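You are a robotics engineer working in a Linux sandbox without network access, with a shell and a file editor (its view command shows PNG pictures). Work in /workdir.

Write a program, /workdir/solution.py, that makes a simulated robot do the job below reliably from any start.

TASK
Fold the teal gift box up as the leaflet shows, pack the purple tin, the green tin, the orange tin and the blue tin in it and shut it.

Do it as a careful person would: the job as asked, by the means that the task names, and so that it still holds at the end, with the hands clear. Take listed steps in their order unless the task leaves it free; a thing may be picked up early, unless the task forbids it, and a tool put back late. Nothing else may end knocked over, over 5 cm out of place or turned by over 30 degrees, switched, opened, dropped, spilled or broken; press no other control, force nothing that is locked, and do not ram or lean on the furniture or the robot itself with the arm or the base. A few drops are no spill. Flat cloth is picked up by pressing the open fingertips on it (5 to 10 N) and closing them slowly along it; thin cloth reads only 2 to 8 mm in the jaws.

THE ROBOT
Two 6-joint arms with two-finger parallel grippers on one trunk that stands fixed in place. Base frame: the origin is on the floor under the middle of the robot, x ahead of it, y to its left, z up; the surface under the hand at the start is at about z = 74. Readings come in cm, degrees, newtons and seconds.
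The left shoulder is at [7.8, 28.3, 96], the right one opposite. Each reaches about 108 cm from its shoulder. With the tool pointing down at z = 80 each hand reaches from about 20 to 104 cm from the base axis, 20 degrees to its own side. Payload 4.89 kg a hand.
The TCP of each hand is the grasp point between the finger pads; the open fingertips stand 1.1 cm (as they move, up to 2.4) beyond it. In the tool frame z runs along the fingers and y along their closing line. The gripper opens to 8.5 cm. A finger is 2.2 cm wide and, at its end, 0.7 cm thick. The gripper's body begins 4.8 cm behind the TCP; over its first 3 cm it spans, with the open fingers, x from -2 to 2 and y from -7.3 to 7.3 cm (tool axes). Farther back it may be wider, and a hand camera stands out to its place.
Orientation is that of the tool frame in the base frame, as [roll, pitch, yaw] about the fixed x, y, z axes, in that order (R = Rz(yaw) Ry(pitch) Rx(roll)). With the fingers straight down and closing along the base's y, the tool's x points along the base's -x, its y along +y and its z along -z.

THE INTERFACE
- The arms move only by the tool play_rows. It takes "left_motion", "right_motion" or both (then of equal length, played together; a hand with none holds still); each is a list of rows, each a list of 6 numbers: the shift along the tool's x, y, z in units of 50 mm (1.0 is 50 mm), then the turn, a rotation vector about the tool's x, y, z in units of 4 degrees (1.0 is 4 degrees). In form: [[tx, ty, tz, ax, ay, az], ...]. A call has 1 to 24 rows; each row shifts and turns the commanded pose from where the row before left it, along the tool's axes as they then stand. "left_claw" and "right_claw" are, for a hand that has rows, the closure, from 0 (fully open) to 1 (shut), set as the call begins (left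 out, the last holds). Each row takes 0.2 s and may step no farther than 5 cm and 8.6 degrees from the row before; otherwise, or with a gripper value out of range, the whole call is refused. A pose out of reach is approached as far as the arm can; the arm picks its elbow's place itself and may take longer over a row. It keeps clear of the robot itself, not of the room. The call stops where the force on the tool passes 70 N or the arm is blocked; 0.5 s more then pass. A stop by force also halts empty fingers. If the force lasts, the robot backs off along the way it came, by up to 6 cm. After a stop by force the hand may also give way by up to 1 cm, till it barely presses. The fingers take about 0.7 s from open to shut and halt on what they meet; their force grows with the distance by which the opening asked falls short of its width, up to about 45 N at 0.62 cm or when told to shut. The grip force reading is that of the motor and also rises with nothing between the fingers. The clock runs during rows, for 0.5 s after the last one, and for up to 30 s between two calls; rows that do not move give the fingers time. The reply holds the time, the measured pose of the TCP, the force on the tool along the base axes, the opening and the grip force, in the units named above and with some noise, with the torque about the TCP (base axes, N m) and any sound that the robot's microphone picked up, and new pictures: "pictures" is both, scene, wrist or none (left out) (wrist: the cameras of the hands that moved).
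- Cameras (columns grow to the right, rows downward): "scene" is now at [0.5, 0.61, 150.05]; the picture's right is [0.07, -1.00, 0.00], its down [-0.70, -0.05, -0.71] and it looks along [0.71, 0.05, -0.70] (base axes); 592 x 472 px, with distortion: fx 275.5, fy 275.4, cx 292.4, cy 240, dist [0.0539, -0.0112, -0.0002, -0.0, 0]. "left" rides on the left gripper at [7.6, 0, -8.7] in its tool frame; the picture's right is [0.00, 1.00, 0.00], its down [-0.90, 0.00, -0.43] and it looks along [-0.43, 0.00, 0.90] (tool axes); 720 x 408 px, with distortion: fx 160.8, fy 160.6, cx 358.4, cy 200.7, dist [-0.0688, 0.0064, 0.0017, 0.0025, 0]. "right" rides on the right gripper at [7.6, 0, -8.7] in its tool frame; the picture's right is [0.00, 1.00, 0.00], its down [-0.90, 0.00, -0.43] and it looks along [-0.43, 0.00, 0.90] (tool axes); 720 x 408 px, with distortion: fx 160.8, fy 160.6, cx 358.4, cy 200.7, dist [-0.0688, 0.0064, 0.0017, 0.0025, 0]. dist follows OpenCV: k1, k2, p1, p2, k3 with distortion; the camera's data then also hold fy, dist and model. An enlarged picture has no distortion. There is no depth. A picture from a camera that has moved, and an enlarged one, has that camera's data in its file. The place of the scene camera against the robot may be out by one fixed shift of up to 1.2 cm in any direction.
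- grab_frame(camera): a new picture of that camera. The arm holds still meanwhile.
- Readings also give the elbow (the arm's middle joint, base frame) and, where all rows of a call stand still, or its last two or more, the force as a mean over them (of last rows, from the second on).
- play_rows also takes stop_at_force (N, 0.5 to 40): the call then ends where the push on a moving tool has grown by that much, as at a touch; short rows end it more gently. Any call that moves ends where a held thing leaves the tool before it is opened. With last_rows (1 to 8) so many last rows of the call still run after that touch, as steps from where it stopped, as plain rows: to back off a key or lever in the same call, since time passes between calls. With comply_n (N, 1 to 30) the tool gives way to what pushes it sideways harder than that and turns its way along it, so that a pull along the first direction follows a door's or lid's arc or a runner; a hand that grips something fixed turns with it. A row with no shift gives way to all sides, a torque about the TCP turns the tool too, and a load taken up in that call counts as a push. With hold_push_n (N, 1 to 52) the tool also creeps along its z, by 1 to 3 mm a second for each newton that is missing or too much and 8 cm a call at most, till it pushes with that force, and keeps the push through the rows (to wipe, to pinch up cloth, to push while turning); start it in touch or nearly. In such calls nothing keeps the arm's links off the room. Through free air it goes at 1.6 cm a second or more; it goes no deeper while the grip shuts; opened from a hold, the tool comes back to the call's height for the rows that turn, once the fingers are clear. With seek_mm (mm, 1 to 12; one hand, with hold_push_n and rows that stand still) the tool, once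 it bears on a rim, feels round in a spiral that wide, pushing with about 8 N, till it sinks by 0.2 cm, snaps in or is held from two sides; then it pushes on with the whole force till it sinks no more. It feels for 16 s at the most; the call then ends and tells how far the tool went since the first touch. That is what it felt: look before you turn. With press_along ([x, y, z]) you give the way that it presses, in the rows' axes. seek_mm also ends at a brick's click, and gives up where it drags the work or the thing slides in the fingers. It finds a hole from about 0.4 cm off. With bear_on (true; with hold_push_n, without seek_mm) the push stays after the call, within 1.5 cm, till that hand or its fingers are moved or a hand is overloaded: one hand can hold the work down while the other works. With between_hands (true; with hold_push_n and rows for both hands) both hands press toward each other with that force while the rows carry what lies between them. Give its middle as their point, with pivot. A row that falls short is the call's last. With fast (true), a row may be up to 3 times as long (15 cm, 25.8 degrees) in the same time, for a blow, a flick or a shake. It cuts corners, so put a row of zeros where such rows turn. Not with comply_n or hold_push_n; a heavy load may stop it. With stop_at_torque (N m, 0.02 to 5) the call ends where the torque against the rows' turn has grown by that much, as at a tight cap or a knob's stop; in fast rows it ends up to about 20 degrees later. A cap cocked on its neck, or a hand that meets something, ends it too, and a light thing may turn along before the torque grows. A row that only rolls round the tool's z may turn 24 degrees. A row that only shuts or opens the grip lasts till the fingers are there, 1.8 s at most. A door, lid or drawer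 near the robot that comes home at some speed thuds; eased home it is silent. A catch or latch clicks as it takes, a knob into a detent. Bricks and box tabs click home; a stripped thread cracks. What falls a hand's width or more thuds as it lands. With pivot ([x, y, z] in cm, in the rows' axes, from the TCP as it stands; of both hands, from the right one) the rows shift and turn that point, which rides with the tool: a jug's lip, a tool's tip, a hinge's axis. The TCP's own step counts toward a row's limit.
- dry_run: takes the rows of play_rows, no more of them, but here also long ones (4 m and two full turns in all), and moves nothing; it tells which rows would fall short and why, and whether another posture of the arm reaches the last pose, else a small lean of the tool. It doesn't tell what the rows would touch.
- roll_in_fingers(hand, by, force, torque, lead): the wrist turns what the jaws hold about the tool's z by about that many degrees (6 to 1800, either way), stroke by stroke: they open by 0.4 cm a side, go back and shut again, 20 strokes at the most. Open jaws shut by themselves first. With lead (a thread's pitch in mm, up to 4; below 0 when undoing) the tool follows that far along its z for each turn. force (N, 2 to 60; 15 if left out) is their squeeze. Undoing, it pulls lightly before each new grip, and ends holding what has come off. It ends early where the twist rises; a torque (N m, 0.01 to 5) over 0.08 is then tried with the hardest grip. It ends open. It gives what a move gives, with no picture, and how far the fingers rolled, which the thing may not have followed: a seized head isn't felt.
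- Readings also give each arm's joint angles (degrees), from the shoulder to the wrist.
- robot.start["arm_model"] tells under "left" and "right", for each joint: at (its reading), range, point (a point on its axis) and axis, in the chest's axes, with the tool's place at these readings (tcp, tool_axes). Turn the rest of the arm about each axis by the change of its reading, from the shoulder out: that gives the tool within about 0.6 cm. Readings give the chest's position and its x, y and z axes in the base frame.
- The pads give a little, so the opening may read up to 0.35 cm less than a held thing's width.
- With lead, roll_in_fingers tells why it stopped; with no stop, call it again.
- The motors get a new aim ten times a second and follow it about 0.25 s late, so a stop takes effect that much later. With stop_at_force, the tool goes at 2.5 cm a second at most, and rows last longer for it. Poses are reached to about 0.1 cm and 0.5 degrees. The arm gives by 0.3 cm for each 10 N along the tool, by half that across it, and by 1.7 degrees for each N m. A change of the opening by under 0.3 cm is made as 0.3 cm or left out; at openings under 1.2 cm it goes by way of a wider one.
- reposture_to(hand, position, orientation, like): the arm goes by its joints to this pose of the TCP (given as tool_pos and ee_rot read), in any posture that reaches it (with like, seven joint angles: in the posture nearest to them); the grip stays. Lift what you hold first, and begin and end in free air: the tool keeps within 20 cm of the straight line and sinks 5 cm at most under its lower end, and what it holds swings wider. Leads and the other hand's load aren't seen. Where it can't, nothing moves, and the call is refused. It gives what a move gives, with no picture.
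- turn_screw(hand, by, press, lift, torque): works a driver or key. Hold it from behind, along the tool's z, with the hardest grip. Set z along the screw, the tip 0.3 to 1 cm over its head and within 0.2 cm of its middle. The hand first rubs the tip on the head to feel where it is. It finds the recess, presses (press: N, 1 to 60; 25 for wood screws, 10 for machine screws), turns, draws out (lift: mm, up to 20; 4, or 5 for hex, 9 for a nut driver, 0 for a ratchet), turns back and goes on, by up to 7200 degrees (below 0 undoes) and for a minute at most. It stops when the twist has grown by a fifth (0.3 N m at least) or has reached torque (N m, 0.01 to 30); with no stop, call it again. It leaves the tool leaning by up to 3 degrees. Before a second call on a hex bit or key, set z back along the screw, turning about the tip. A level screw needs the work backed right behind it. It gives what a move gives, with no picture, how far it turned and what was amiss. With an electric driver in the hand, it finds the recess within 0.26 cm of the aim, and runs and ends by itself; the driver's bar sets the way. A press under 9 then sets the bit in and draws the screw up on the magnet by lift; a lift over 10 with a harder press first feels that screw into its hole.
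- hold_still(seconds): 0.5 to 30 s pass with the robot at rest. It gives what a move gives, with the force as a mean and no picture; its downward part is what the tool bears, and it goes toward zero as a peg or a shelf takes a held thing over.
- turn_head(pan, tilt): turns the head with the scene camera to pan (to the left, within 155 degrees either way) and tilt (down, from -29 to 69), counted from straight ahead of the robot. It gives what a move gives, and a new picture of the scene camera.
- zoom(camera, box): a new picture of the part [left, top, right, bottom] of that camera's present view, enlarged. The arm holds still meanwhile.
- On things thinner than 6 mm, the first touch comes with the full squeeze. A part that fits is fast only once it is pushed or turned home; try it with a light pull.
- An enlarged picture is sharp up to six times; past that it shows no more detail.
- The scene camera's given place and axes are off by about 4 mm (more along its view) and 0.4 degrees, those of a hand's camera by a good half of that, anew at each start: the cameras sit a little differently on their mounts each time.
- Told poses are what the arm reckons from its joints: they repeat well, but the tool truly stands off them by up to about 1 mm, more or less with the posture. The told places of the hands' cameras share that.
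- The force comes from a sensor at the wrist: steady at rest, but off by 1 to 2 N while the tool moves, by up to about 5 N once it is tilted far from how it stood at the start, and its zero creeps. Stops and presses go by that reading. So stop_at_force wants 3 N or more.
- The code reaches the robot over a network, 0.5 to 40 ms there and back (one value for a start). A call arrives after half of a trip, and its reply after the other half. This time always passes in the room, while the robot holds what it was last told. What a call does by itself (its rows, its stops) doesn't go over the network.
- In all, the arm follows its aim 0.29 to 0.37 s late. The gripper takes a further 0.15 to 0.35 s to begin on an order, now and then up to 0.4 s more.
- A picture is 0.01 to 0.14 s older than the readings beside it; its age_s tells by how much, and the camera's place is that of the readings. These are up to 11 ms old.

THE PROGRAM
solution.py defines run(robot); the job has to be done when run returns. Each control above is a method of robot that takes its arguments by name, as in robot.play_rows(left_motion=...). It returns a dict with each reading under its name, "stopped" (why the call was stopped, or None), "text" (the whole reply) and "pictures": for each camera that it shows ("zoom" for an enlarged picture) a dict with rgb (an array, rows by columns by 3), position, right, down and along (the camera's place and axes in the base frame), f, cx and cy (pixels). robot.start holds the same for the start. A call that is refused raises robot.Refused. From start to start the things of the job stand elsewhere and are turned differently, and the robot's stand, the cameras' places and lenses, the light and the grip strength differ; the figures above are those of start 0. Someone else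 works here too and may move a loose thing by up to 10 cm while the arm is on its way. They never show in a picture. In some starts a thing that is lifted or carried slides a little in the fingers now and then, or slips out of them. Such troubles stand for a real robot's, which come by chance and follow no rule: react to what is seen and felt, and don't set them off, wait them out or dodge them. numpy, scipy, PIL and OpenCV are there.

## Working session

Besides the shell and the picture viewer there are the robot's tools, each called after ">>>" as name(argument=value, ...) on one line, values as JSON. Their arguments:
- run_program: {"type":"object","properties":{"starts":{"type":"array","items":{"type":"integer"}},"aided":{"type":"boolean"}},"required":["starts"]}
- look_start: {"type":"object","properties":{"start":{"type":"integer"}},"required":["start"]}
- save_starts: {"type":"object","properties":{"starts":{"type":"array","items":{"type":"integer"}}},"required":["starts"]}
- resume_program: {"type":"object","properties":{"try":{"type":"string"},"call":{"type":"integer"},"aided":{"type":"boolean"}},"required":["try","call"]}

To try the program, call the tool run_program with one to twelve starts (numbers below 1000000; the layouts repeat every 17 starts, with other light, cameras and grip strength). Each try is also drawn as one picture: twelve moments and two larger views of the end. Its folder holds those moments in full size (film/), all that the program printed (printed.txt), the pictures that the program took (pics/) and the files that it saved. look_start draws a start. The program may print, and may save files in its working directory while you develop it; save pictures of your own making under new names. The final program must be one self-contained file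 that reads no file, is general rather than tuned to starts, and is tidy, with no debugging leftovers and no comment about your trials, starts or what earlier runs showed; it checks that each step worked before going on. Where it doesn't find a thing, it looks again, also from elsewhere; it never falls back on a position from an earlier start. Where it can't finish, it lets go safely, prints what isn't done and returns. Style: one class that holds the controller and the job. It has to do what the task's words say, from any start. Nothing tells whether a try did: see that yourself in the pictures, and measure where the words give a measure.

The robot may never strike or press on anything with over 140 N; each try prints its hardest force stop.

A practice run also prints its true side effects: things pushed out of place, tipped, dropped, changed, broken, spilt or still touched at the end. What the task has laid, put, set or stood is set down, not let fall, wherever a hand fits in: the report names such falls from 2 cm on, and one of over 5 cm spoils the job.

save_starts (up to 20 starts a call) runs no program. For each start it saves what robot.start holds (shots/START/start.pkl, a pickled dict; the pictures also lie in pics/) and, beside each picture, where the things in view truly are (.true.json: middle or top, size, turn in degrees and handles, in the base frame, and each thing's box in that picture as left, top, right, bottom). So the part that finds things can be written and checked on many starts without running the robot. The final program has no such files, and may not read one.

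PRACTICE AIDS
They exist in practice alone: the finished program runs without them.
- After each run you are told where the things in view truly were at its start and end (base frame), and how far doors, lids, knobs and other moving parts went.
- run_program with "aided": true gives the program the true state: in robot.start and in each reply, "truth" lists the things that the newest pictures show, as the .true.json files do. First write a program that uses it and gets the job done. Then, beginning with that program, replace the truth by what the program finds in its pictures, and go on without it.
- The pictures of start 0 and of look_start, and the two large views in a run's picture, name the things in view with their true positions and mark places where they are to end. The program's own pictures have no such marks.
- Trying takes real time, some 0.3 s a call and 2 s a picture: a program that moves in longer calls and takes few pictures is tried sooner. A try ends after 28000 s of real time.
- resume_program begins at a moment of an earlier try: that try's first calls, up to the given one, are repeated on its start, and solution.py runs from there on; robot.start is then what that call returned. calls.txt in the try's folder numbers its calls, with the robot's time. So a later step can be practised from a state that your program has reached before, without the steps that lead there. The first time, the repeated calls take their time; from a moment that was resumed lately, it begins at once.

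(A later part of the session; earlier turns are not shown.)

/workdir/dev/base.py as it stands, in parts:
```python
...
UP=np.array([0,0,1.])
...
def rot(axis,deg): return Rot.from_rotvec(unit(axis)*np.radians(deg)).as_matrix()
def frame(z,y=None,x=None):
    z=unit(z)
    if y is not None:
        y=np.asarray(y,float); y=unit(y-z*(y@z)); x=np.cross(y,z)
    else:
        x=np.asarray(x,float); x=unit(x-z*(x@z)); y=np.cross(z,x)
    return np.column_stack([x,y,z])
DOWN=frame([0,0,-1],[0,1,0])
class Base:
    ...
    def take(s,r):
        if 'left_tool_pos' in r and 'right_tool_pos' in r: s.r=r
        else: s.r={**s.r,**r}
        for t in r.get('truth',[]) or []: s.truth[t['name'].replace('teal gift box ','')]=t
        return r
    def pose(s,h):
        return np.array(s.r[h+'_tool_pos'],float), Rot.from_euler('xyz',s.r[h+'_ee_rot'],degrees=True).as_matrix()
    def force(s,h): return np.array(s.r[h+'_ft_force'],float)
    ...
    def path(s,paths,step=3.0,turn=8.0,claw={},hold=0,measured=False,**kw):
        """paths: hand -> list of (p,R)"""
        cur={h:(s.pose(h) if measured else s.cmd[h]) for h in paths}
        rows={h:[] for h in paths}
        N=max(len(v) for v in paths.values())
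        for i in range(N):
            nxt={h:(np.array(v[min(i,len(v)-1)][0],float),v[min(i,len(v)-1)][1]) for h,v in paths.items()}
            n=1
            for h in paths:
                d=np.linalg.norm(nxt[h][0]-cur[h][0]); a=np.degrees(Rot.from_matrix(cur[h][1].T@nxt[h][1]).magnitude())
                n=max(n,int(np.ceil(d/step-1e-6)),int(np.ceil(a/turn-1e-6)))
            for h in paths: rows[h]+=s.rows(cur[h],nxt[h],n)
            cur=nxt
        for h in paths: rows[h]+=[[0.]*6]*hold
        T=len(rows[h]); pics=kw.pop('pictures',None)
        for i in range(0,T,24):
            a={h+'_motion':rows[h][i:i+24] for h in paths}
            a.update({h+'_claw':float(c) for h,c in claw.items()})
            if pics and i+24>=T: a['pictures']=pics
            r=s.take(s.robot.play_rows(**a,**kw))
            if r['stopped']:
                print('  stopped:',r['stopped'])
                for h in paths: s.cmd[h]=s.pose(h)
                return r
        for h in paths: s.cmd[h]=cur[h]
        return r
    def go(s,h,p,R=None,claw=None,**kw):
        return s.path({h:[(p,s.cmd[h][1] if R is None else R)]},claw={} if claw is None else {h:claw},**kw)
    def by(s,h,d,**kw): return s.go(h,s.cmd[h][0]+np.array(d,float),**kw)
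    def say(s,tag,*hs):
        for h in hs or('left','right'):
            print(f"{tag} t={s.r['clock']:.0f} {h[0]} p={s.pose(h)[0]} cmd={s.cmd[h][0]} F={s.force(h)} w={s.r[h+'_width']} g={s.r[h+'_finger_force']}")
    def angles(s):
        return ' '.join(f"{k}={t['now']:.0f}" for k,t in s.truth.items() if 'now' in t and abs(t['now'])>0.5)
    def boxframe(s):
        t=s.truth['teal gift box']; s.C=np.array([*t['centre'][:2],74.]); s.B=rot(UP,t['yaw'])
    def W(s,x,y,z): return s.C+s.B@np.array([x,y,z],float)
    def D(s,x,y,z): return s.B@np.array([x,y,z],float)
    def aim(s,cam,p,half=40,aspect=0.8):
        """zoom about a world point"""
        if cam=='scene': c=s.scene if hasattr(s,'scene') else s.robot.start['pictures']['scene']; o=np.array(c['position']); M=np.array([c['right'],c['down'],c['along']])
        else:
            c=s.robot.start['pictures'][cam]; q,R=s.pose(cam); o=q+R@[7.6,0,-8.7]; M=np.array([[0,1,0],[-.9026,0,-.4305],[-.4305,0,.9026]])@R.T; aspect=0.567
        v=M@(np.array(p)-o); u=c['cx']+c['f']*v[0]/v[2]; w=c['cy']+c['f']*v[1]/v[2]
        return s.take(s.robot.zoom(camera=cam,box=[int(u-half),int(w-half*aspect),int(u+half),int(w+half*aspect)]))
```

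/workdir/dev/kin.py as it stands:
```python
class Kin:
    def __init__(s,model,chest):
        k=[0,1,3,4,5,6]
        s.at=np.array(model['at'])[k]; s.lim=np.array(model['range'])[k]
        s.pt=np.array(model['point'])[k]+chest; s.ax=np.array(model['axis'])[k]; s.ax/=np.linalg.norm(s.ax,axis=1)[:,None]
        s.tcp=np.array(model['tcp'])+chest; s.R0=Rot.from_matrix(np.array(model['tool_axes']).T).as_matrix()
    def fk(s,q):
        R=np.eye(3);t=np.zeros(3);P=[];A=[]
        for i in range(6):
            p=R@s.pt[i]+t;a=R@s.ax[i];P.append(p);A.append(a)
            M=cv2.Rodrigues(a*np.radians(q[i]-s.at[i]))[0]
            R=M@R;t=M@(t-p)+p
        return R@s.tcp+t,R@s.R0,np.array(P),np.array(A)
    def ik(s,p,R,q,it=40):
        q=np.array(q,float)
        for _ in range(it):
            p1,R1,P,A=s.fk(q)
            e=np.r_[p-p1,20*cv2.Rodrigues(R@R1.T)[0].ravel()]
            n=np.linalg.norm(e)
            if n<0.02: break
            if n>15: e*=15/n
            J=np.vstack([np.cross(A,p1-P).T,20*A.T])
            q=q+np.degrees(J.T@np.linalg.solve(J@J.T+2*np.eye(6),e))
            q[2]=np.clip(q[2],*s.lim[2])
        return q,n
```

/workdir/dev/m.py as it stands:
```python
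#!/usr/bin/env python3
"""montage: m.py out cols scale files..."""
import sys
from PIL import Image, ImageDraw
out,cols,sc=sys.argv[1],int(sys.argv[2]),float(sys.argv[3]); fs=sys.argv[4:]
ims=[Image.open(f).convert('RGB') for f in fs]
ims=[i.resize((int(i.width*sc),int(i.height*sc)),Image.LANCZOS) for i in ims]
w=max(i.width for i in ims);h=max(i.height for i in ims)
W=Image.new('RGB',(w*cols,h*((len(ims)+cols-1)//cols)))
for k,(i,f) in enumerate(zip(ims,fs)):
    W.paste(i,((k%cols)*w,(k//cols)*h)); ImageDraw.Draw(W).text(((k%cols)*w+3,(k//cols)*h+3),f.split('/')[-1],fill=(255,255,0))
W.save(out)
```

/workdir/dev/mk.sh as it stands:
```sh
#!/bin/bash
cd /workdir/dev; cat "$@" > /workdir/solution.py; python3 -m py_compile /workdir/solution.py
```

```bash
cd /workdir/dev && python3 - <<'EOF'
s=open('base.py').read()
s=s.replace("""        for h in paths: s.cmd[h]=cur[h]
        return r""","""            if 'out of reach' in r['text']:
                print('  short:',[l for l in r['text'].split('\\n') if 'out of reach' in l])
                for h in paths: s.cmd[h]=s.pose(h)
                return r
        for h in paths: s.cmd[h]=cur[h]
        return r""")
s+='''
    def park(s,h): return s.go(h,[50,45 if h=='left' else -45,102],DOWN,step=4.5)
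'''
open('base.py','w').write(s)
EOF
cat > e1.py <<'EOF'
def run(robot):
    b=Base(robot); b.boxframe()
    R=b.B@frame([0,0,-1],[0,1,0]); R=R@rot([0,1,0],10)
    b.park('right')
    for y in (-8,7,22):
        o=b.W(-2,y,22)
        h='left' if y>0 else 'right'
        if h=='left': b.park('right')
        else: b.park('left')
        r=b.go(h,o-R@[7.6,0,-8.7],R,hold=2,claw=0); b.say('look',h)
        for x in (-9,0,9): b.aim(h,b.W(x,y,0),110)
    # touch the table with shut fingers, see how the commanded pose carries over
    h='left'
    b.go(h,b.W(-5,45,12),DOWN,claw=1)
    b.go(h,b.W(-5,45,3.5),hold=3); b.say('above',h)
    r=b.by(h,[0,0,-3],step=0.2,stop_at_force=4); b.say('touch',h); print(r['text'])
    for i in range(4):
        b.by(h,[0,0,-.1],hold=3); b.say('press',h)
    for i in range(3):
        b.by(h,[0,0,0],hold=3); b.say('stay',h)
    for i in range(7):
        b.by(h,[0,0,.1],hold=3); b.say('up',h)
    for c in (0,0.25,0.5,0.75):
        b.go(h,b.W(-5,45,3.0),hold=5,claw=c); r=b.by(h,[0,0,-3],step=0.2,stop_at_force=4); b.say('touch',h)
    for ax,a in (([0,1,0],30),([0,1,0],-30),([1,0,0],30),([1,0,0],45),([0,1,0],-45)):
        b.go(h,b.W(-5,45,3.2),rot(ax,a)@DOWN,hold=5,claw=1);b.say('tilt',h); r=b.by(h,[0,0,-3],step=0.2,stop_at_force=4); b.say(f'touch {ax} {a}',h); b.by(h,[0,0,2])
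    b.go(h,[68,8,92],DOWN,claw=0)
    Rr=frame([0,1,0],x=[0,0,1])@rot([0,1,0],25.5)
    o=np.array([68,-20,96.]); b.go('right',o-Rr@[7.6,0,-8.7],Rr); b.say('side')
    for RR in (DOWN,rot(UP,90)@DOWN):
      for c in (0,1):
        b.go('left',[68,8,92],RR,claw=c,hold=4); b.say('view','left')
        b.aim('right',[68,8,99],110); b.aim('right',[68,8,94],50)
EOF
./mk.sh base.py e1.py
```

```text
(no output)
```

>>> run_program(starts=[3], aided=true)

```text
start 3: the program ran to its end; ended at 106 s after 70 calls; force stops 0; side effects: none; picture: runs/005_start3/film.png
truly, at the start (base frame, cm): teal gift box middle [71.8, -8.5, 74.1], turned -13.0 degrees; purple tin middle [61.8, -35.0, 75.1], turned 94.0 degrees; teal gift box inside top [71.8, -8.3, 74.3], turned -13.0 degrees; green tin middle [78.5, 32.1, 75.1], turned -63.0 degrees; orange tin middle [86.6, -34.6, 75.1], turned -85.0 degrees; blue tin middle [89.0, 24.0, 75.1], turned -32.0 degrees; teal gift box left lid wing middle [67.7, 14.5, 74.1], turned to 0.0 degrees (shut 90.0, open 0.0); teal gift box lid flap middle [79.0, 21.6, 74.1], turned to 0.0 degrees (shut 90.0, open 0.0); teal gift box lid middle [76.7, 12.1, 74.1], turned to 0.0 degrees (shut 90.0, open 0.0); teal gift box left front ear middle [59.2, -16.8, 74.1], turned to -0.0 degrees (shut 90.0, open 0.0); teal gift box inner wall middle [68.1, -23.8, 74.1], turned to 0.0 degrees (shut 90.0, open 0.0); teal gift box wall top middle [68.7, -21.4, 74.1], turned to -0.0 degrees (shut 90.0, open 0.0); teal gift box front wall middle [69.3, -19.0, 74.1], turned to -0.0 degrees (shut 90.0, open 0.0); teal gift box left back ear middle [64.3, 4.4, 74.1], turned to 0.0 degrees (shut 90.0, open 0.0); teal gift box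 right lid wing middle [85.9, 10.2, 74.1], turned to 0.0 degrees (shut 90.0, open 0.0); teal gift box back wall middle [74.3, 2.0, 74.1], turned to -0.0 degrees (shut 90.0, open 0.0)
truly, at the end (base frame, cm): teal gift box middle [71.8, -8.5, 74.1], turned -13.0 degrees; purple tin middle [61.8, -35.0, 75.1], turned 94.0 degrees; teal gift box inside top [71.8, -8.3, 74.3], turned -13.0 degrees; green tin middle [79.3, 29.3, 75.1], turned -47.0 degrees; orange tin middle [86.6, -34.6, 75.1], turned -85.0 degrees; blue tin middle [89.0, 24.0, 75.1], turned -32.0 degrees; teal gift box left back ear middle [64.3, 4.4, 74.1], turned to 0.0 degrees (shut 90.0, open 0.0); teal gift box left lid wing middle [67.7, 14.5, 74.1], turned to 0.0 degrees (shut 90.0, open 0.0); teal gift box left side middle [61.8, -6.1, 74.1], turned to 0.0 degrees (shut 90.0, open 0.0); teal gift box back wall middle [74.3, 2.0, 74.1], turned to -0.0 degrees (shut 90.0, open 0.0); teal gift box lid middle [76.7, 12.1, 74.1], turned to 0.0 degrees (shut 90.0, open 0.0); teal gift box front wall middle [69.3, -19.0, 74.1], turned to -0.0 degrees (shut 90.0, open 0.0); teal gift box left front ear middle [59.2, -16.8, 74.1], turned to -0.0 degrees (shut 90.0, open 0.0); teal gift box wall top middle [68.7, -21.4, 74.1], turned to -0.0 degrees (shut 90.0, open 0.0); teal gift box right side middle [81.8, -10.9, 74.1], turned to 0.0 degrees (shut 90.0, open 0.0); teal gift box inner wall middle [68.1, -23.8, 74.1], turned to 0.0 degrees (shut 90.0, open 0.0)
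truly, parts that move: teal gift box left lid wing turns from 90 (shut) to 0 (open) degrees: 0 at the start, 0 to 0 on the way, 0 at the end; teal gift box lid flap turns from 90 (shut) to 0 (open) degrees: 0 at the start, 0 to 0 on the way, 0 at the end; teal gift box lid turns from 90 (shut) to 0 (open) degrees: 0 at the start, 0 to 0 on the way, 0 at the end; teal gift box left front ear turns from 90 (shut) to 0 (open) degrees: -0 at the start, -0 to -0 on the way, -0 at the end; teal gift box inner wall turns from 90 (shut) to 0 (open) degrees: 0 at the start, 0 to 0 on the way, 0 at the end; teal gift box wall top turns from 90 (shut) to 0 (open) degrees: -0 at the start, -0 to -0 on the way, -0 at the end; teal gift box front wall turns from 90 (shut) to 0 (open) degrees: -0 at the start, -0 to -0 on the way, -0 at the end; teal gift box left back ear turns from 90 (shut) to 0 (open) degrees: 0 at the start, 0 to 0 on the way, 0 at the end
asked; the commanded pose now lies on the row's line, as far along as the tool got
touch t=61 l p=[77.   36.39 76.38] cmd=[77.   36.39 76.38] F=[-0.2  0.1  1.4] w=2.12 g=0.0
tilt t=63 l p=[77.05 36.56 77.17] cmd=[77.05 36.47 77.2 ] F=[0.8 2.5 1.8] w=0.0 g=26.3
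  stopped: stopped in row 6 (left hand): the force on the tool changed by as much as was asked; the commanded pose now lies on the row's line, as far along as the tool got
touch [0, 1, 0] 30 t=65 l p=[77.1  36.56 76.59] cmd=[77.1  36.56 76.59] F=[0.7 2.  3.2] w=0.0 g=25.3
tilt t=69 l p=[77.04 36.44 77.22] cmd=[77.05 36.47 77.2 ] F=[-1.  -2.3 -0.4] w=0.0 g=25.8
  stopped: stopped in row 6 (left hand): the force on the tool changed by as much as was asked; the commanded pose now lies on the row's line, as far along as the tool got
touch [0, 1, 0] -30 t=71 l p=[77.05 36.45 76.59] cmd=[77.05 36.45 76.59] F=[ 0.2 -2.5 -0.6] w=0.0 g=25.8
tilt t=75 l p=[77.04 36.43 77.2 ] cmd=[77.05 36.47 77.2 ] F=[-0.7 -0.7  1.8] w=0.0 g=24.9
  stopped: stopped in row 7 (left hand): the force on the tool changed by as much as was asked; the commanded pose now lies on the row's line, as far along as the tool got
touch [1, 0, 0] 30 t=76 l p=[77.08 36.43 76.27] cmd=[77.08 36.43 76.27] F=[-1.3 -0.1  2.2] w=0.0 g=26.0
tilt t=79 l p=[76.98 36.46 77.19] cmd=[77.05 36.47 77.2 ] F=[-1.6 -0.3  2.3] w=0.0 g=25.3
  stopped: stopped in row 6 (left hand): the force on the tool changed by as much as was asked; the commanded pose now lies on the row's line, as far along as the tool got
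touch [1, 0, 0] 45 t=81 l p=[77.02 36.46 76.47] cmd=[77.02 36.46 76.47] F=[-2.  -0.6  3.7] w=0.0 g=25.9
tilt t=85 l p=[77.01 36.48 77.22] cmd=[77.05 36.47 77.2 ] F=[-1.9 -3.6 -1.2] w=0.0 g=25.9
  stopped: stopped in row 7 (left hand): the force on the tool changed by as much as was asked; the commanded pose now lies on the row's line, as far along as the tool got
touch [0, 1, 0] -45 t=87 l p=[77.03 36.47 76.44] cmd=[77.03 36.47 76.44] F=[-1.4 -3.6 -0.2] w=0.0 g=25.6
side t=95 l p=[68.04  8.04 92.04] cmd=[68.  8. 92.] F=[0.4 0.4 0.1] w=8.53 g=0.0
side t=95 r p=[68.11 -8.95 92.8 ] cmd=[68.   -8.88 92.89] F=[1.2 0.2 0.7] w=8.53 g=0.0
view t=97 l p=[68.06  7.98 92.03] cmd=[68.  8. 92.] F=[0.2 0.4 0.3] w=8.53 g=0.2
view t=99 l p=[68.06  7.98 92.03] cmd=[68.  8. 92.] F=[0.2 0.2 0.4] w=0.0 g=26.8
view t=103 l p=[68.07  7.98 92.05] cmd=[68.  8. 92.] F=[ 0.5 -0.4  0.9] w=8.53 g=0.0
view t=106 l p=[68.07  7.98 92.05] cmd=[68.  8. 92.] F=[ 0.6 -0.3  0.7] w=0.0 g=21.2
```

```bash
cd /workdir && grep -v -e stopped: -e _ -e chest -e head runs/005_start3/printed.txt | head -32; ls runs/005_start3/pics/*zoom.png | wc -l; dev/m.py pics/m.png 2 1 $(ls runs/005_start3/pics/*zoom.png | tail -8)
python3 - <<'EOF'
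import json,numpy as np,cv2,glob
yaw=np.radians(-13.0); C=np.array([71.8,-8.5,74.27])
B=np.array([[np.cos(yaw),-np.sin(yaw),0],[np.sin(yaw),np.cos(yaw),0],[0,0,1]])
fs=sorted(glob.glob('runs/005_start3/pics/*zoom.json'))[:9]
S=30
ys=np.arange(-21,36,1/S);xs=np.arange(-15,15,1/S)
Y,X=np.meshgrid(ys,xs)
P=np.stack([X,Y,0*X],-1)@B.T+C
out=np.zeros(X.shape+(3,),np.uint8)
for k,f in enumerate(fs):
    c=json.load(open(f)); im=cv2.imread(f[:-4]+'png')
    v=(P-c['position'])@np.array([c['right'],c['down'],c['along']]).T
    u=(c['cx']+c['f']*v[...,0]/v[...,2]).astype('f4');w=(c['cy']+c['f']*v[...,1]/v[...,2]).astype('f4')
    r=cv2.remap(im,u,w,cv2.INTER_LINEAR)
    y0=(-8,7,22)[k//3];x0=(-9,0,9)[k%3]
    m=((np.abs(Y-y0)<=7.5)|((k<3)&(Y<y0))|((k>5)&(Y>y0)))&((np.abs(X-x0)<=4.5)|((X*x0>0)&(abs(X)>9)))
    out[m]=r[m]
for y in range(-20,36,2):
    cv2.line(out,(int((y+21)*S),0),(int((y+21)*S),15),(0,255,255));cv2.putText(out,str(y),(int((y+21)*S)-8,28),0,0.4,(0,255,255))
for x in range(-14,15,2):
    cv2.line(out,(0,int((x+15)*S)),(15,int((x+15)*S)),(0,255,255));cv2.putText(out,str(x),(18,int((x+15)*S)+4),0,0.4,(0,255,255))
cv2.imwrite('pics/rect.png',out)
EOF
```

```text
look t=7 r p=[ 73.89 -17.25  86.12] cmd=[ 73.87 -17.19  86.11] F=[-0.1 -0.7  0.7] w=8.53 g=0.1
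look t=16 l p=[77.21 -2.58 86.07] cmd=[77.25 -2.57 86.11] F=[0.3 1.  1. ] w=8.53 g=0.0
look t=20 l p=[80.63 12.09 86.04] cmd=[80.62 12.04 86.11] F=[0.2 0.4 1.4] w=8.53 g=0.0
above t=24 l p=[77.04 36.42 77.54] cmd=[77.05 36.47 77.5 ] F=[ 0.1 -0.2  0.7] w=0.0 g=25.7
touch t=26 l p=[77.03 36.41 76.36] cmd=[77.03 36.41 76.36] F=[-0.1  0.   1.3] w=0.0 g=25.5
clock: 26.1
left joints allow a turn about the tool's z of: [160.0, -180.0]
stopped in row 8 (left hand): the force on the tool changed by as much as was asked; the commanded pose now lies on the row's line, as far along as the tool got
press t=28 l p=[77.03 36.41 76.36] cmd=[77.03 36.41 76.26] F=[-0.4 -0.1  3.1] w=0.0 g=25.9
press t=29 l p=[77.03 36.41 76.36] cmd=[77.03 36.41 76.16] F=[-1.   0.   5.4] w=0.0 g=26.7
press t=30 l p=[77.03 36.41 76.36] cmd=[77.03 36.41 76.06] F=[-1.6  0.1  7.3] w=0.0 g=26.2
press t=32 l p=[77.03 36.41 76.36] cmd=[77.03 36.41 75.96] F=[-2.3 -0.1  9.6] w=0.0 g=25.9
stay t=33 l p=[77.03 36.41 76.36] cmd=[77.03 36.41 75.96] F=[-2.2  0.1  9.3] w=0.0 g=25.7
stay t=35 l p=[77.03 36.41 76.36] cmd=[77.03 36.41 75.96] F=[-2.2  0.1  9.6] w=0.0 g=25.4
stay t=36 l p=[77.03 36.41 76.36] cmd=[77.03 36.41 75.96] F=[-2.2 -0.1  9.6] w=0.0 g=25.7
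up t=38 l p=[77.03 36.41 76.36] cmd=[77.03 36.41 76.06] F=[-1.7  0.1  7.5] w=0.0 g=25.5
up t=39 l p=[77.03 36.41 76.36] cmd=[77.03 36.41 76.16] F=[-1.  -0.2  5.6] w=0.0 g=26.1
up t=41 l p=[77.03 36.41 76.36] cmd=[77.03 36.41 76.26] F=[-0.3  0.1  3.4] w=0.0 g=25.7
up t=42 l p=[77.03 36.41 76.37] cmd=[77.03 36.41 76.36] F=[ 0.1 -0.1  1. ] w=0.0 g=26.1
up t=44 l p=[77.02 36.42 76.46] cmd=[77.03 36.41 76.46] F=[0.  0.  0.4] w=0.0 g=25.8
up t=45 l p=[77.03 36.42 76.56] cmd=[77.03 36.41 76.56] F=[0.  0.  0.5] w=0.0 g=25.8
up t=46 l p=[77.   36.44 76.67] cmd=[77.03 36.41 76.66] F=[-0.2  0.   0.7] w=0.0 g=26.2
touch t=50 l p=[77.02 36.5  76.62] cmd=[77.02 36.5  76.62] F=[-0.1 -0.3  1. ] w=8.53 g=0.0
touch t=54 l p=[77.12 36.51 75.77] cmd=[77.12 36.51 75.77] F=[ 0.2 -0.5  1.3] w=6.44 g=0.0
touch t=57 l p=[77.05 36.49 76.19] cmd=[77.05 36.49 76.19] F=[-0.2  0.1  1.6] w=4.23 g=0.3
touch t=61 l p=[77.   36.39 76.38] cmd=[77.   36.39 76.38] F=[-0.2  0.1  1.4] w=2.12 g=0.0
tilt t=63 l p=[77.05 36.56 77.17] cmd=[77.05 36.47 77.2 ] F=[0.8 2.5 1.8] w=0.0 g=26.3
touch [0, 1, 0] 30 t=65 l p=[77.1  36.56 76.59] cmd=[77.1  36.56 76.59] F=[0.7 2.  3.2] w=0.0 g=25.3
tilt t=69 l p=[77.04 36.44 77.22] cmd=[77.05 36.47 77.2 ] F=[-1.  -2.3 -0.4] w=0.0 g=25.8
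touch [0, 1, 0] -30 t=71 l p=[77.05 36.45 76.59] cmd=[77.05 36.45 76.59] F=[ 0.2 -2.5 -0.6] w=0.0 g=25.8
tilt t=75 l p=[77.04 36.43 77.2 ] cmd=[77.05 36.47 77.2 ] F=[-0.7 -0.7  1.8] w=0.0 g=24.9
touch [1, 0, 0] 30 t=76 l p=[77.08 36.43 76.27] cmd=[77.08 36.43 76.27] F=[-1.3 -0.1  2.2] w=0.0 g=26.0
17
```

View /workdir/pics/m.png

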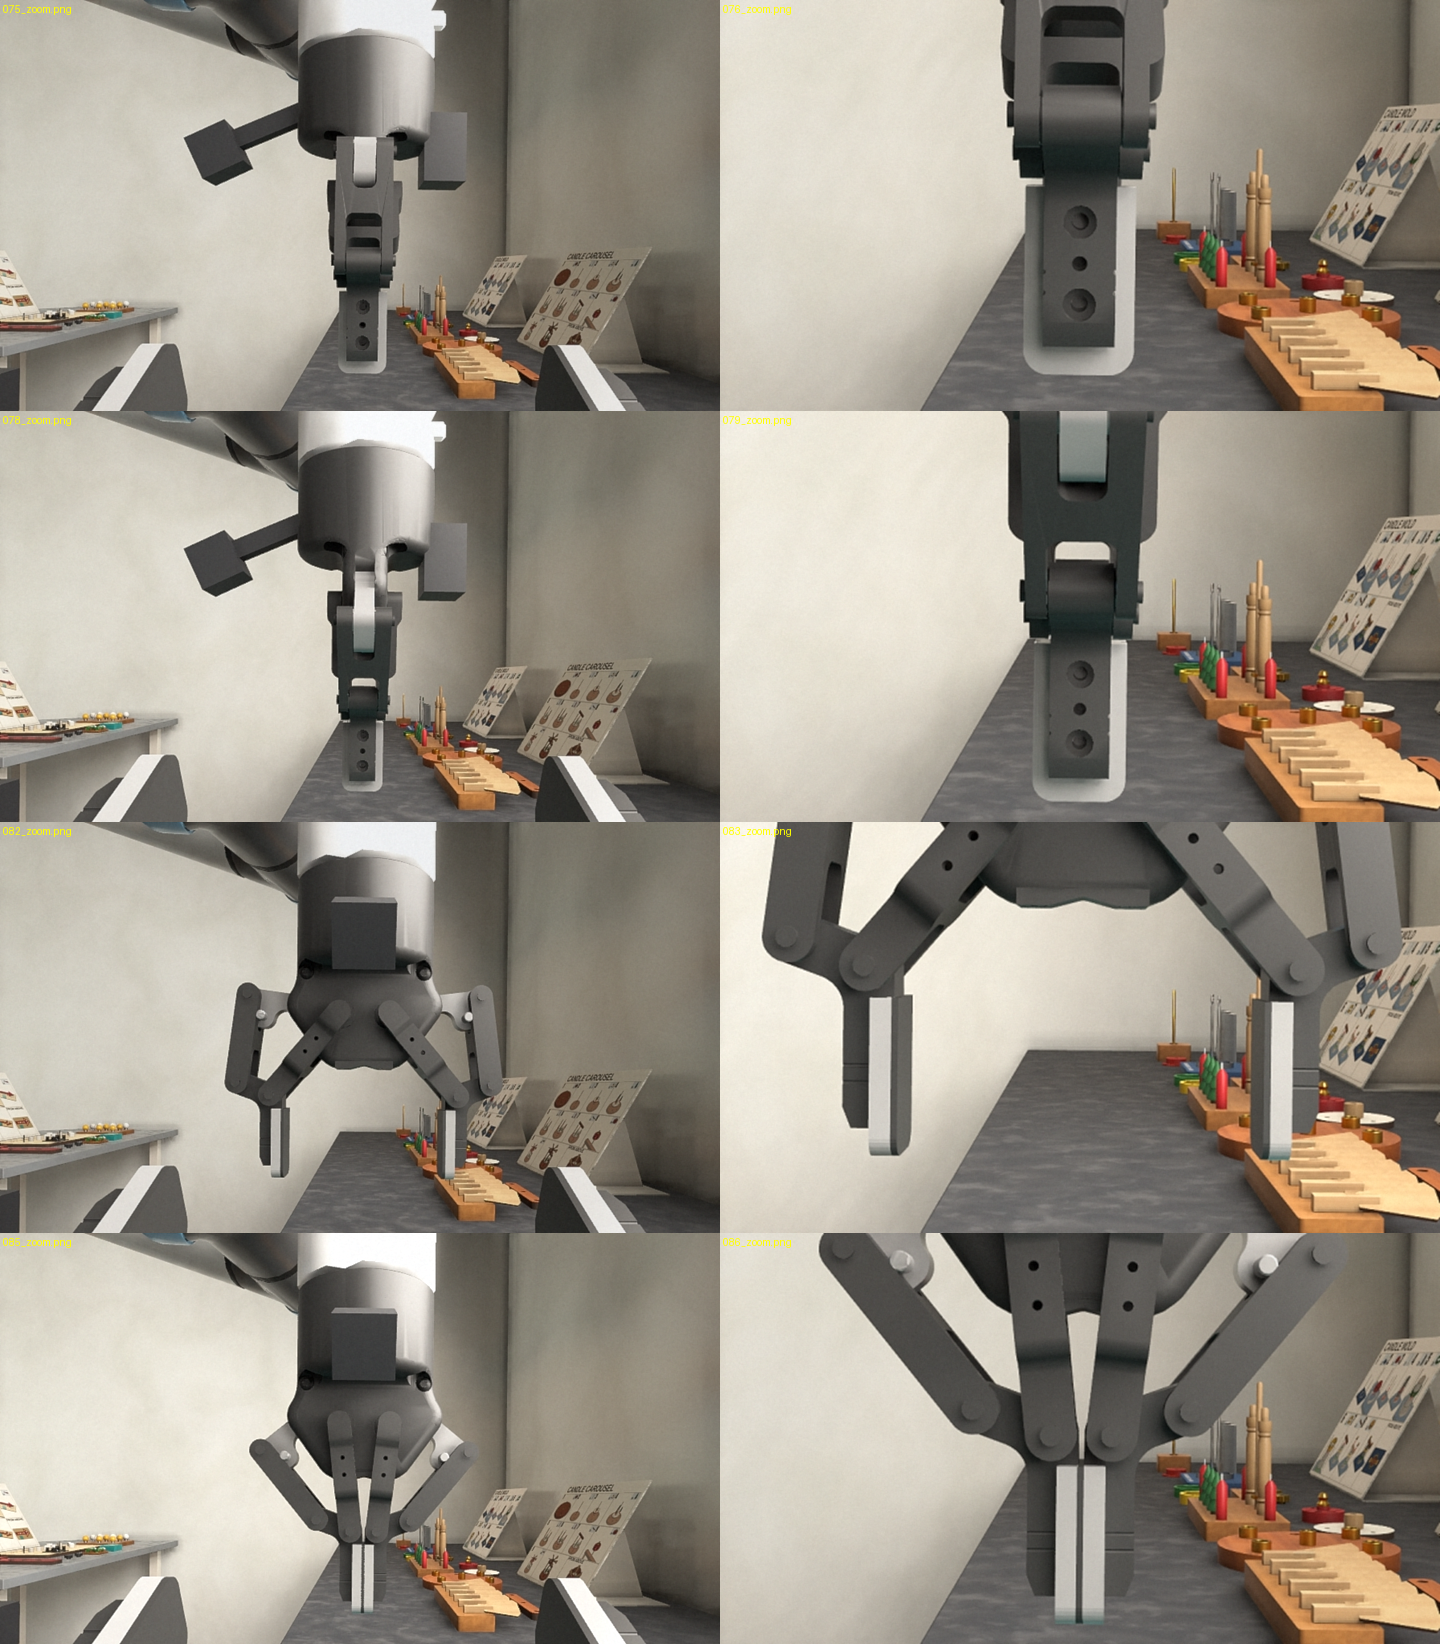

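View /workdir/pics/rect.png

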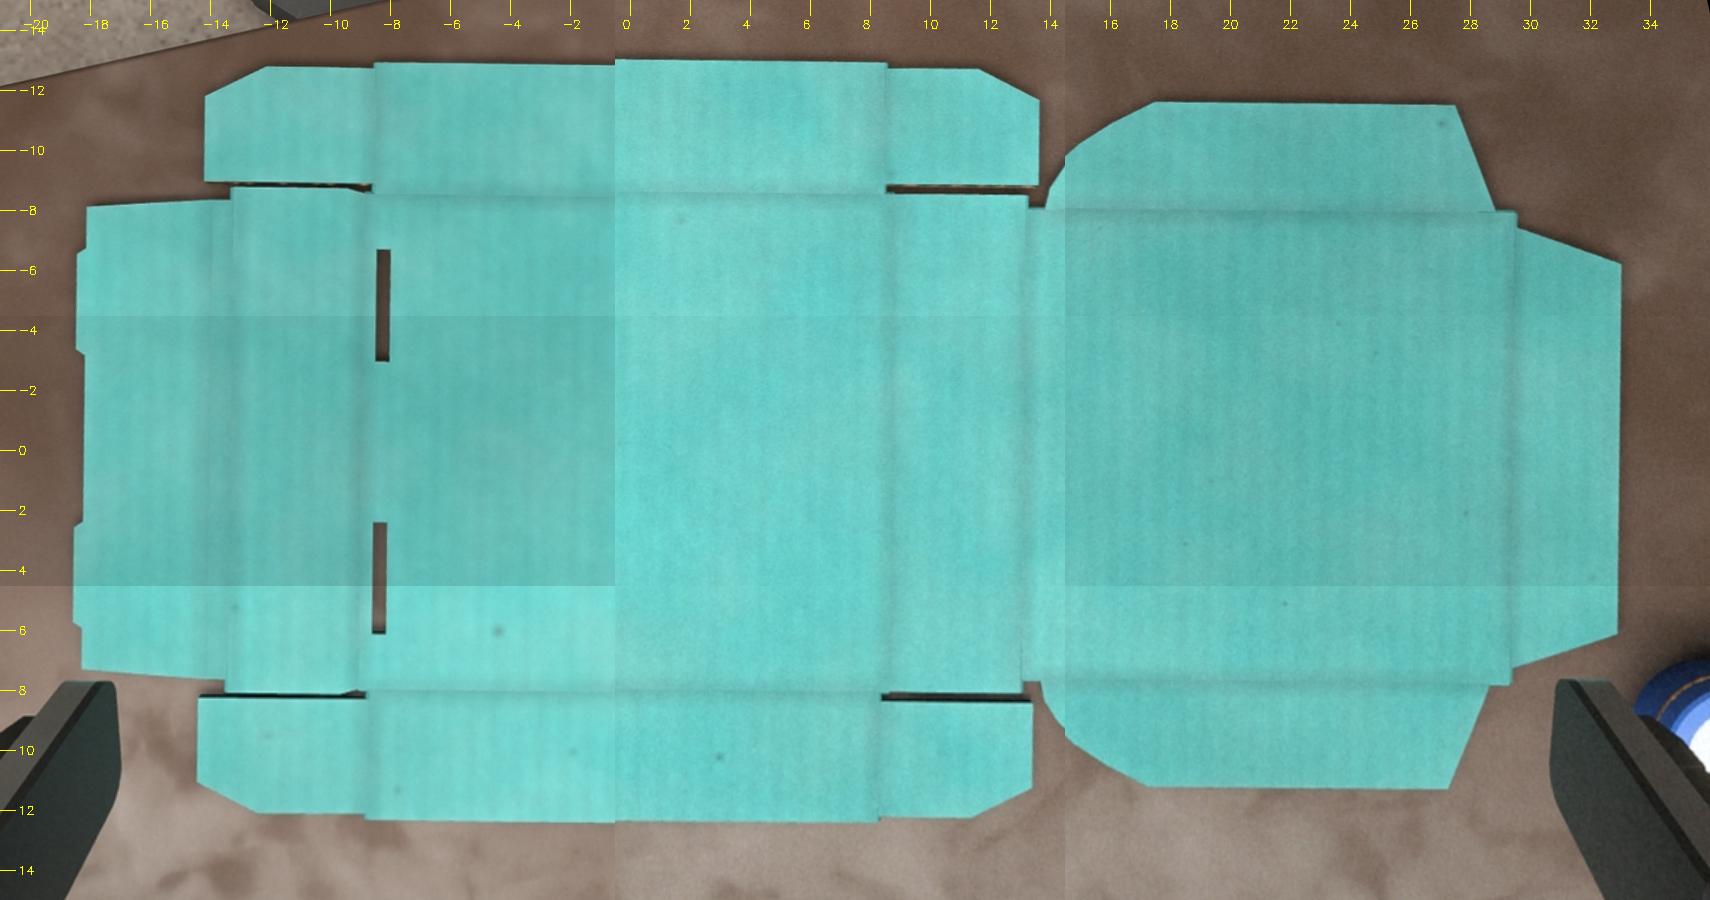

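```bash
cd /workdir
cd dev && cat > e2.py <<'EOF'
TIP=2.36
def run(robot):
    b=Base(robot); b.boxframe(); W,D=b.W,b.D
    def tip(p,R): return np.array(p)-R[:,2]*TIP
    RL=rot(D(1,0,0),-30)@frame([0,0,-1],x=D(0,1,0))
    b.go('left',tip(W(2,5,6),RL),RL,claw=1)
    RR=frame([0,0,-1],y=D(1,0,0))
    RR=frame([0,0,-1],x=D(-1,0,0))
    b.go('right',tip(W(-13.9,-4,6),RR),RR,claw=1)
    b.go('left',tip(W(2,5,1.5),RL)); b.by('left',[0,0,-2],step=.2,stop_at_force=4); b.by('left',[0,0,-.7],hold=2); b.say('hold','left')
    b.go('right',tip(W(-13.9,-4,1),RR));b.by('right',[0,0,-2],step=.2,stop_at_force=4); b.by('right',[0,0,.06],hold=2); b.say('table','right')
    b.by('right',D(2,0,0),step=.1,stop_at_force=4); b.say('edge','right')
    b.aim('scene',W(0,0,2),50)
    p0=b.cmd['right'][0].copy()
    print(b.B.T@(p0-b.C))
    L=4.35
    for a in (0,5,10,20,30,45,60,75,90):
        r=np.radians(a)
        b.go('right',p0+D(L*(1-np.cos(r))+0.1,0,L*np.sin(r)*(1 if a<45 else 0.7)),hold=2,step=.5); b.say(f'a{a}','right'); print('    ',b.angles(), b.truth['teal gift box']['centre'])
        if a in (10,45,90): b.aim('scene',W(0,0,2),50)
    b.by('right',D(-4,0,0),hold=2); print(b.angles()); b.aim('scene',W(0,0,2),50)
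    for i in range(3): b.take(robot.hold_still(seconds=5)); print(b.angles())
EOF
./mk.sh base.py e2.py
```

```text
(no output)
```

>>> run_program(starts=[3], aided=true)

```text
start 3: the program ran to its end; ended at 49 s after 27 calls; force stops 0; side effects: wj box is still touched; picture: runs/006_start3/film.png
truly, at the start (base frame, cm): teal gift box middle [71.8, -8.5, 74.1], turned -13.0 degrees; purple tin middle [61.8, -35.0, 75.1], turned 94.0 degrees; teal gift box inside top [71.8, -8.3, 74.3], turned -13.0 degrees; green tin middle [78.5, 32.1, 75.1], turned -63.0 degrees; orange tin middle [86.6, -34.6, 75.1], turned -85.0 degrees; blue tin middle [89.0, 24.0, 75.1], turned -32.0 degrees; teal gift box left lid wing middle [67.7, 14.5, 74.1], turned to 0.0 degrees (shut 90.0, open 0.0); teal gift box lid flap middle [79.0, 21.6, 74.1], turned to 0.0 degrees (shut 90.0, open 0.0); teal gift box lid middle [76.7, 12.1, 74.1], turned to 0.0 degrees (shut 90.0, open 0.0); teal gift box left front ear middle [59.2, -16.8, 74.1], turned to -0.0 degrees (shut 90.0, open 0.0); teal gift box inner wall middle [68.1, -23.8, 74.1], turned to 0.0 degrees (shut 90.0, open 0.0); teal gift box wall top middle [68.7, -21.4, 74.1], turned to -0.0 degrees (shut 90.0, open 0.0); teal gift box front wall middle [69.3, -19.0, 74.1], turned to -0.0 degrees (shut 90.0, open 0.0); teal gift box left back ear middle [64.3, 4.4, 74.1], turned to 0.0 degrees (shut 90.0, open 0.0); teal gift box right lid wing middle [85.9, 10.2, 74.1], turned to 0.0 degrees (shut 90.0, open 0.0); teal gift box back wall middle [74.3, 2.0, 74.1], turned to -0.0 degrees (shut 90.0, open 0.0)
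truly, at the end (base frame, cm): teal gift box middle [72.4, -8.5, 74.1], turned -12.0 degrees; purple tin middle [61.8, -35.0, 75.1], turned 94.0 degrees; teal gift box inside top [72.4, -8.4, 74.3], turned -12.0 degrees; green tin middle [78.5, 32.1, 75.1], turned -63.0 degrees; orange tin middle [86.6, -34.6, 75.1], turned -85.0 degrees; blue tin middle [89.0, 24.0, 75.1], turned -32.0 degrees; teal gift box back wall middle [74.6, 2.1, 74.1], turned to 0.0 degrees (shut 90.0, open 0.0); teal gift box left side middle [62.3, -6.5, 74.1], turned to 0.0 degrees (shut 90.0, open 0.0); teal gift box left front ear middle [60.1, -17.3, 74.2], turned to 0.0 degrees (shut 90.0, open 0.0); teal gift box right back ear middle [84.6, -0.1, 74.2], turned to 0.0 degrees (shut 90.0, open 0.0); teal gift box right side middle [82.5, -10.6, 74.2], turned to 0.0 degrees (shut 90.0, open 0.0); teal gift box left back ear middle [64.5, 4.1, 74.2], turned to 0.0 degrees (shut 90.0, open 0.0); teal gift box lid middle [76.6, 12.2, 74.1], turned to -0.0 degrees (shut 90.0, open 0.0); teal gift box front wall middle [70.2, -19.1, 74.1], turned to -0.0 degrees (shut 90.0, open 0.0); teal gift box wall top middle [69.7, -21.6, 74.1], turned to -0.0 degrees (shut 90.0, open 0.0); teal gift box right lid wing middle [85.9, 10.6, 74.1], turned to 0.0 degrees (shut 90.0, open 0.0)
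truly, parts that move: teal gift box left lid wing turns from 90 (shut) to 0 (open) degrees: 0 at the start, 0 to 0 on the way, 0 at the end; teal gift box lid flap turns from 90 (shut) to 0 (open) degrees: 0 at the start, 0 to 0 on the way, 0 at the end; teal gift box lid turns from 90 (shut) to 0 (open) degrees: 0 at the start, 0 to 0 on the way, -0 at the end; teal gift box left front ear turns from 90 (shut) to 0 (open) degrees: -0 at the start, -0 to -0 on the way, 0 at the end; teal gift box inner wall turns from 90 (shut) to 0 (open) degrees: 0 at the start, 0 to 0 on the way, -0 at the end; teal gift box wall top turns from 90 (shut) to 0 (open) degrees: -0 at the start, -0 to -0 on the way, -0 at the end; teal gift box front wall turns from 90 (shut) to 0 (open) degrees: -0 at the start, -0 to -0 on the way, -0 at the end; teal gift box left back ear turns from 90 (shut) to 0 (open) degrees: 0 at the start, 0 to 0 on the way, 0 at the end
  stopped: stopped in row 7 (left hand): the force on the tool changed by as much as was asked; the commanded pose now lies on the row's line, as far along as the tool got
hold t=10 l p=[75.2  -2.89 76.83] cmd=[75.2  -2.9  76.18] F=[-3.1  1.2 13.4] w=0.0 g=25.9
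  stopped: stopped in row 8 (right hand): the force on the tool changed by as much as was asked; the commanded pose now lies on the row's line, as far along as the tool got
table t=15 r p=[57.33 -9.23 76.35] cmd=[57.32 -9.23 76.41] F=[ 0.6 -0.1 -0.1] w=0.0 g=21.1
  stopped: stopped in row 12 (right hand): the force on the tool changed by as much as was asked; the commanded pose now lies on the row's line, as far along as the tool got
edge t=18 r p=[58.25 -9.51 76.39] cmd=[58.25 -9.51 76.39] F=[ 0.4 -0.1  0.1] w=0.0 g=20.0
[-12.98  -4.03   2.39]
a0 t=19 r p=[58.35 -9.51 76.38] cmd=[58.35 -9.53 76.39] F=[ 0.7 -0.3  0.7] w=0.0 g=20.1
      [72.4, -8.5, 74.1]
a5 t=20 r p=[58.36 -9.49 76.78] cmd=[58.36 -9.54 76.77] F=[ 1.2 -0.1  0. ] w=0.0 g=21.1
      [72.4, -8.5, 74.1]
a10 t=22 r p=[58.41 -9.5  77.15] cmd=[58.41 -9.55 77.15] F=[ 0.3 -0.1  0. ] w=0.0 g=20.7
      [72.4, -8.5, 74.1]
a20 t=23 r p=[58.58 -9.58 77.87] cmd=[58.6  -9.59 77.88] F=[ 0.4 -0.5 -0.2] w=0.0 g=20.1
      [72.4, -8.5, 74.1]
a30 t=24 r p=[58.96 -9.64 78.53] cmd=[58.92 -9.66 78.56] F=[0.5 0.1 0. ] w=0.0 g=20.8
      [72.4, -8.5, 74.1]
a45 t=26 r p=[59.59 -9.77 78.5 ] cmd=[59.59 -9.82 78.54] F=[ 0.4 -0.6 -0.2] w=0.0 g=20.4
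      [72.4, -8.5, 74.1]
a60 t=28 r p=[60.47 -9.97 79.04] cmd=[ 60.47 -10.02  79.03] F=[ 0.6  0.2 -0.2] w=0.0 g=20.6
      [72.4, -8.5, 74.1]
a75 t=29 r p=[ 61.51 -10.21  79.26] cmd=[ 61.49 -10.26  79.33] F=[ 0.4 -0.3 -0.4] w=0.0 g=20.3
      [72.4, -8.5, 74.1]
a90 t=31 r p=[ 62.62 -10.46  79.36] cmd=[ 62.59 -10.51  79.44] F=[0.3 0.  0.4] w=0.0 g=20.9
      [72.4, -8.5, 74.1]
```

```bash
cd /workdir && dev/m.py pics/m.png 3 0.8 $(ls runs/006_start3/pics/*zoom.png | head -3)
cd dev; python3 - <<'EOF'
s=open('base.py').read()
s=s.replace("print('  stopped:',r['stopped'])","""if 'as much as was asked' not in r['stopped']: print('  stopped:',r['stopped'])""")
s+='''
    def boxpose(s):
        t=s.truth['teal gift box']; return f"box={t['centre']} yaw={t['yaw']} tilt={t['tilt']}"
    def rep(s,tag,h):
        print(f"{tag} t={s.r['clock']:.0f} {h[0]} tip={s.B.T@(s.pose(h)[0]+s.pose(h)[1][:,2]*tiplen(s.r[h+'_width'])-s.C)} F={s.B.T@np.array(s.r.get(h+'_mean force',s.force(h)))} w={s.r[h+'_width']} | {s.angles()} {s.boxpose()}")
def tiplen(w): return float(np.interp(w,[0,2.12,4.23,6.44,8.53],[2.36,2.38,2.19,1.77,1.1]))
def tip(p,R,w=0): return np.array(p)-R[:,2]*tiplen(w)
'''
open('base.py','w').write(s)
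EOF
cat > e2.py <<'EOF'
def run(robot):
    b=Base(robot); b.boxframe(); W,D=b.W,b.D
    RL=rot(D(1,0,0),-30)@frame([0,0,-1],x=D(0,1,0))
    b.go('left',tip(W(2,0,6),RL,6.4),RL,claw=.25)
    RR=frame([0,0,-1],x=D(-1,0,0))
    b.go('right',tip(W(-14.2,-2,6),RR),RR,claw=1)
    b.go('left',tip(W(2,0,1.5),RL,6.4)); b.by('left',[0,0,-2],step=.2,stop_at_force=4); b.by('left',[0,0,-1.0],hold=2); b.rep('hold','left')
    b.go('right',tip(W(-14.2,-2,1),RR));b.by('right',[0,0,-2],step=.2,stop_at_force=4); b.by('right',[0,0,.06],hold=2); b.rep('table','right')
    b.by('right',D(.3,0,0))
    for i in range(12):
        b.by('right',D(.05,0,0),hold=3); b.rep('edge','right')
        if b.force('right')@D(-1,0,0)>4: break
    b.aim('scene',W(0,0,2),50)
    p0=b.cmd['right'][0].copy()
    L=4.35
    for a in (0,5,10,20,30,45,60,75,90):
        r=np.radians(a)
        b.go('right',p0+D(L*(1-np.cos(r)),0,L*np.sin(r)*(1 if a<45 else 0.7)),hold=2,step=.5); b.rep(f'a{a}','right')
        if a in (10,45,90): b.aim('scene',W(0,0,2),50)
    b.by('right',D(-4,0,0),hold=2); print(b.angles()); b.aim('scene',W(0,0,2),50)
    for i in range(3): b.take(robot.hold_still(seconds=5)); print(b.angles())
EOF
./mk.sh base.py e2.py
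```

```text
(no output)
```

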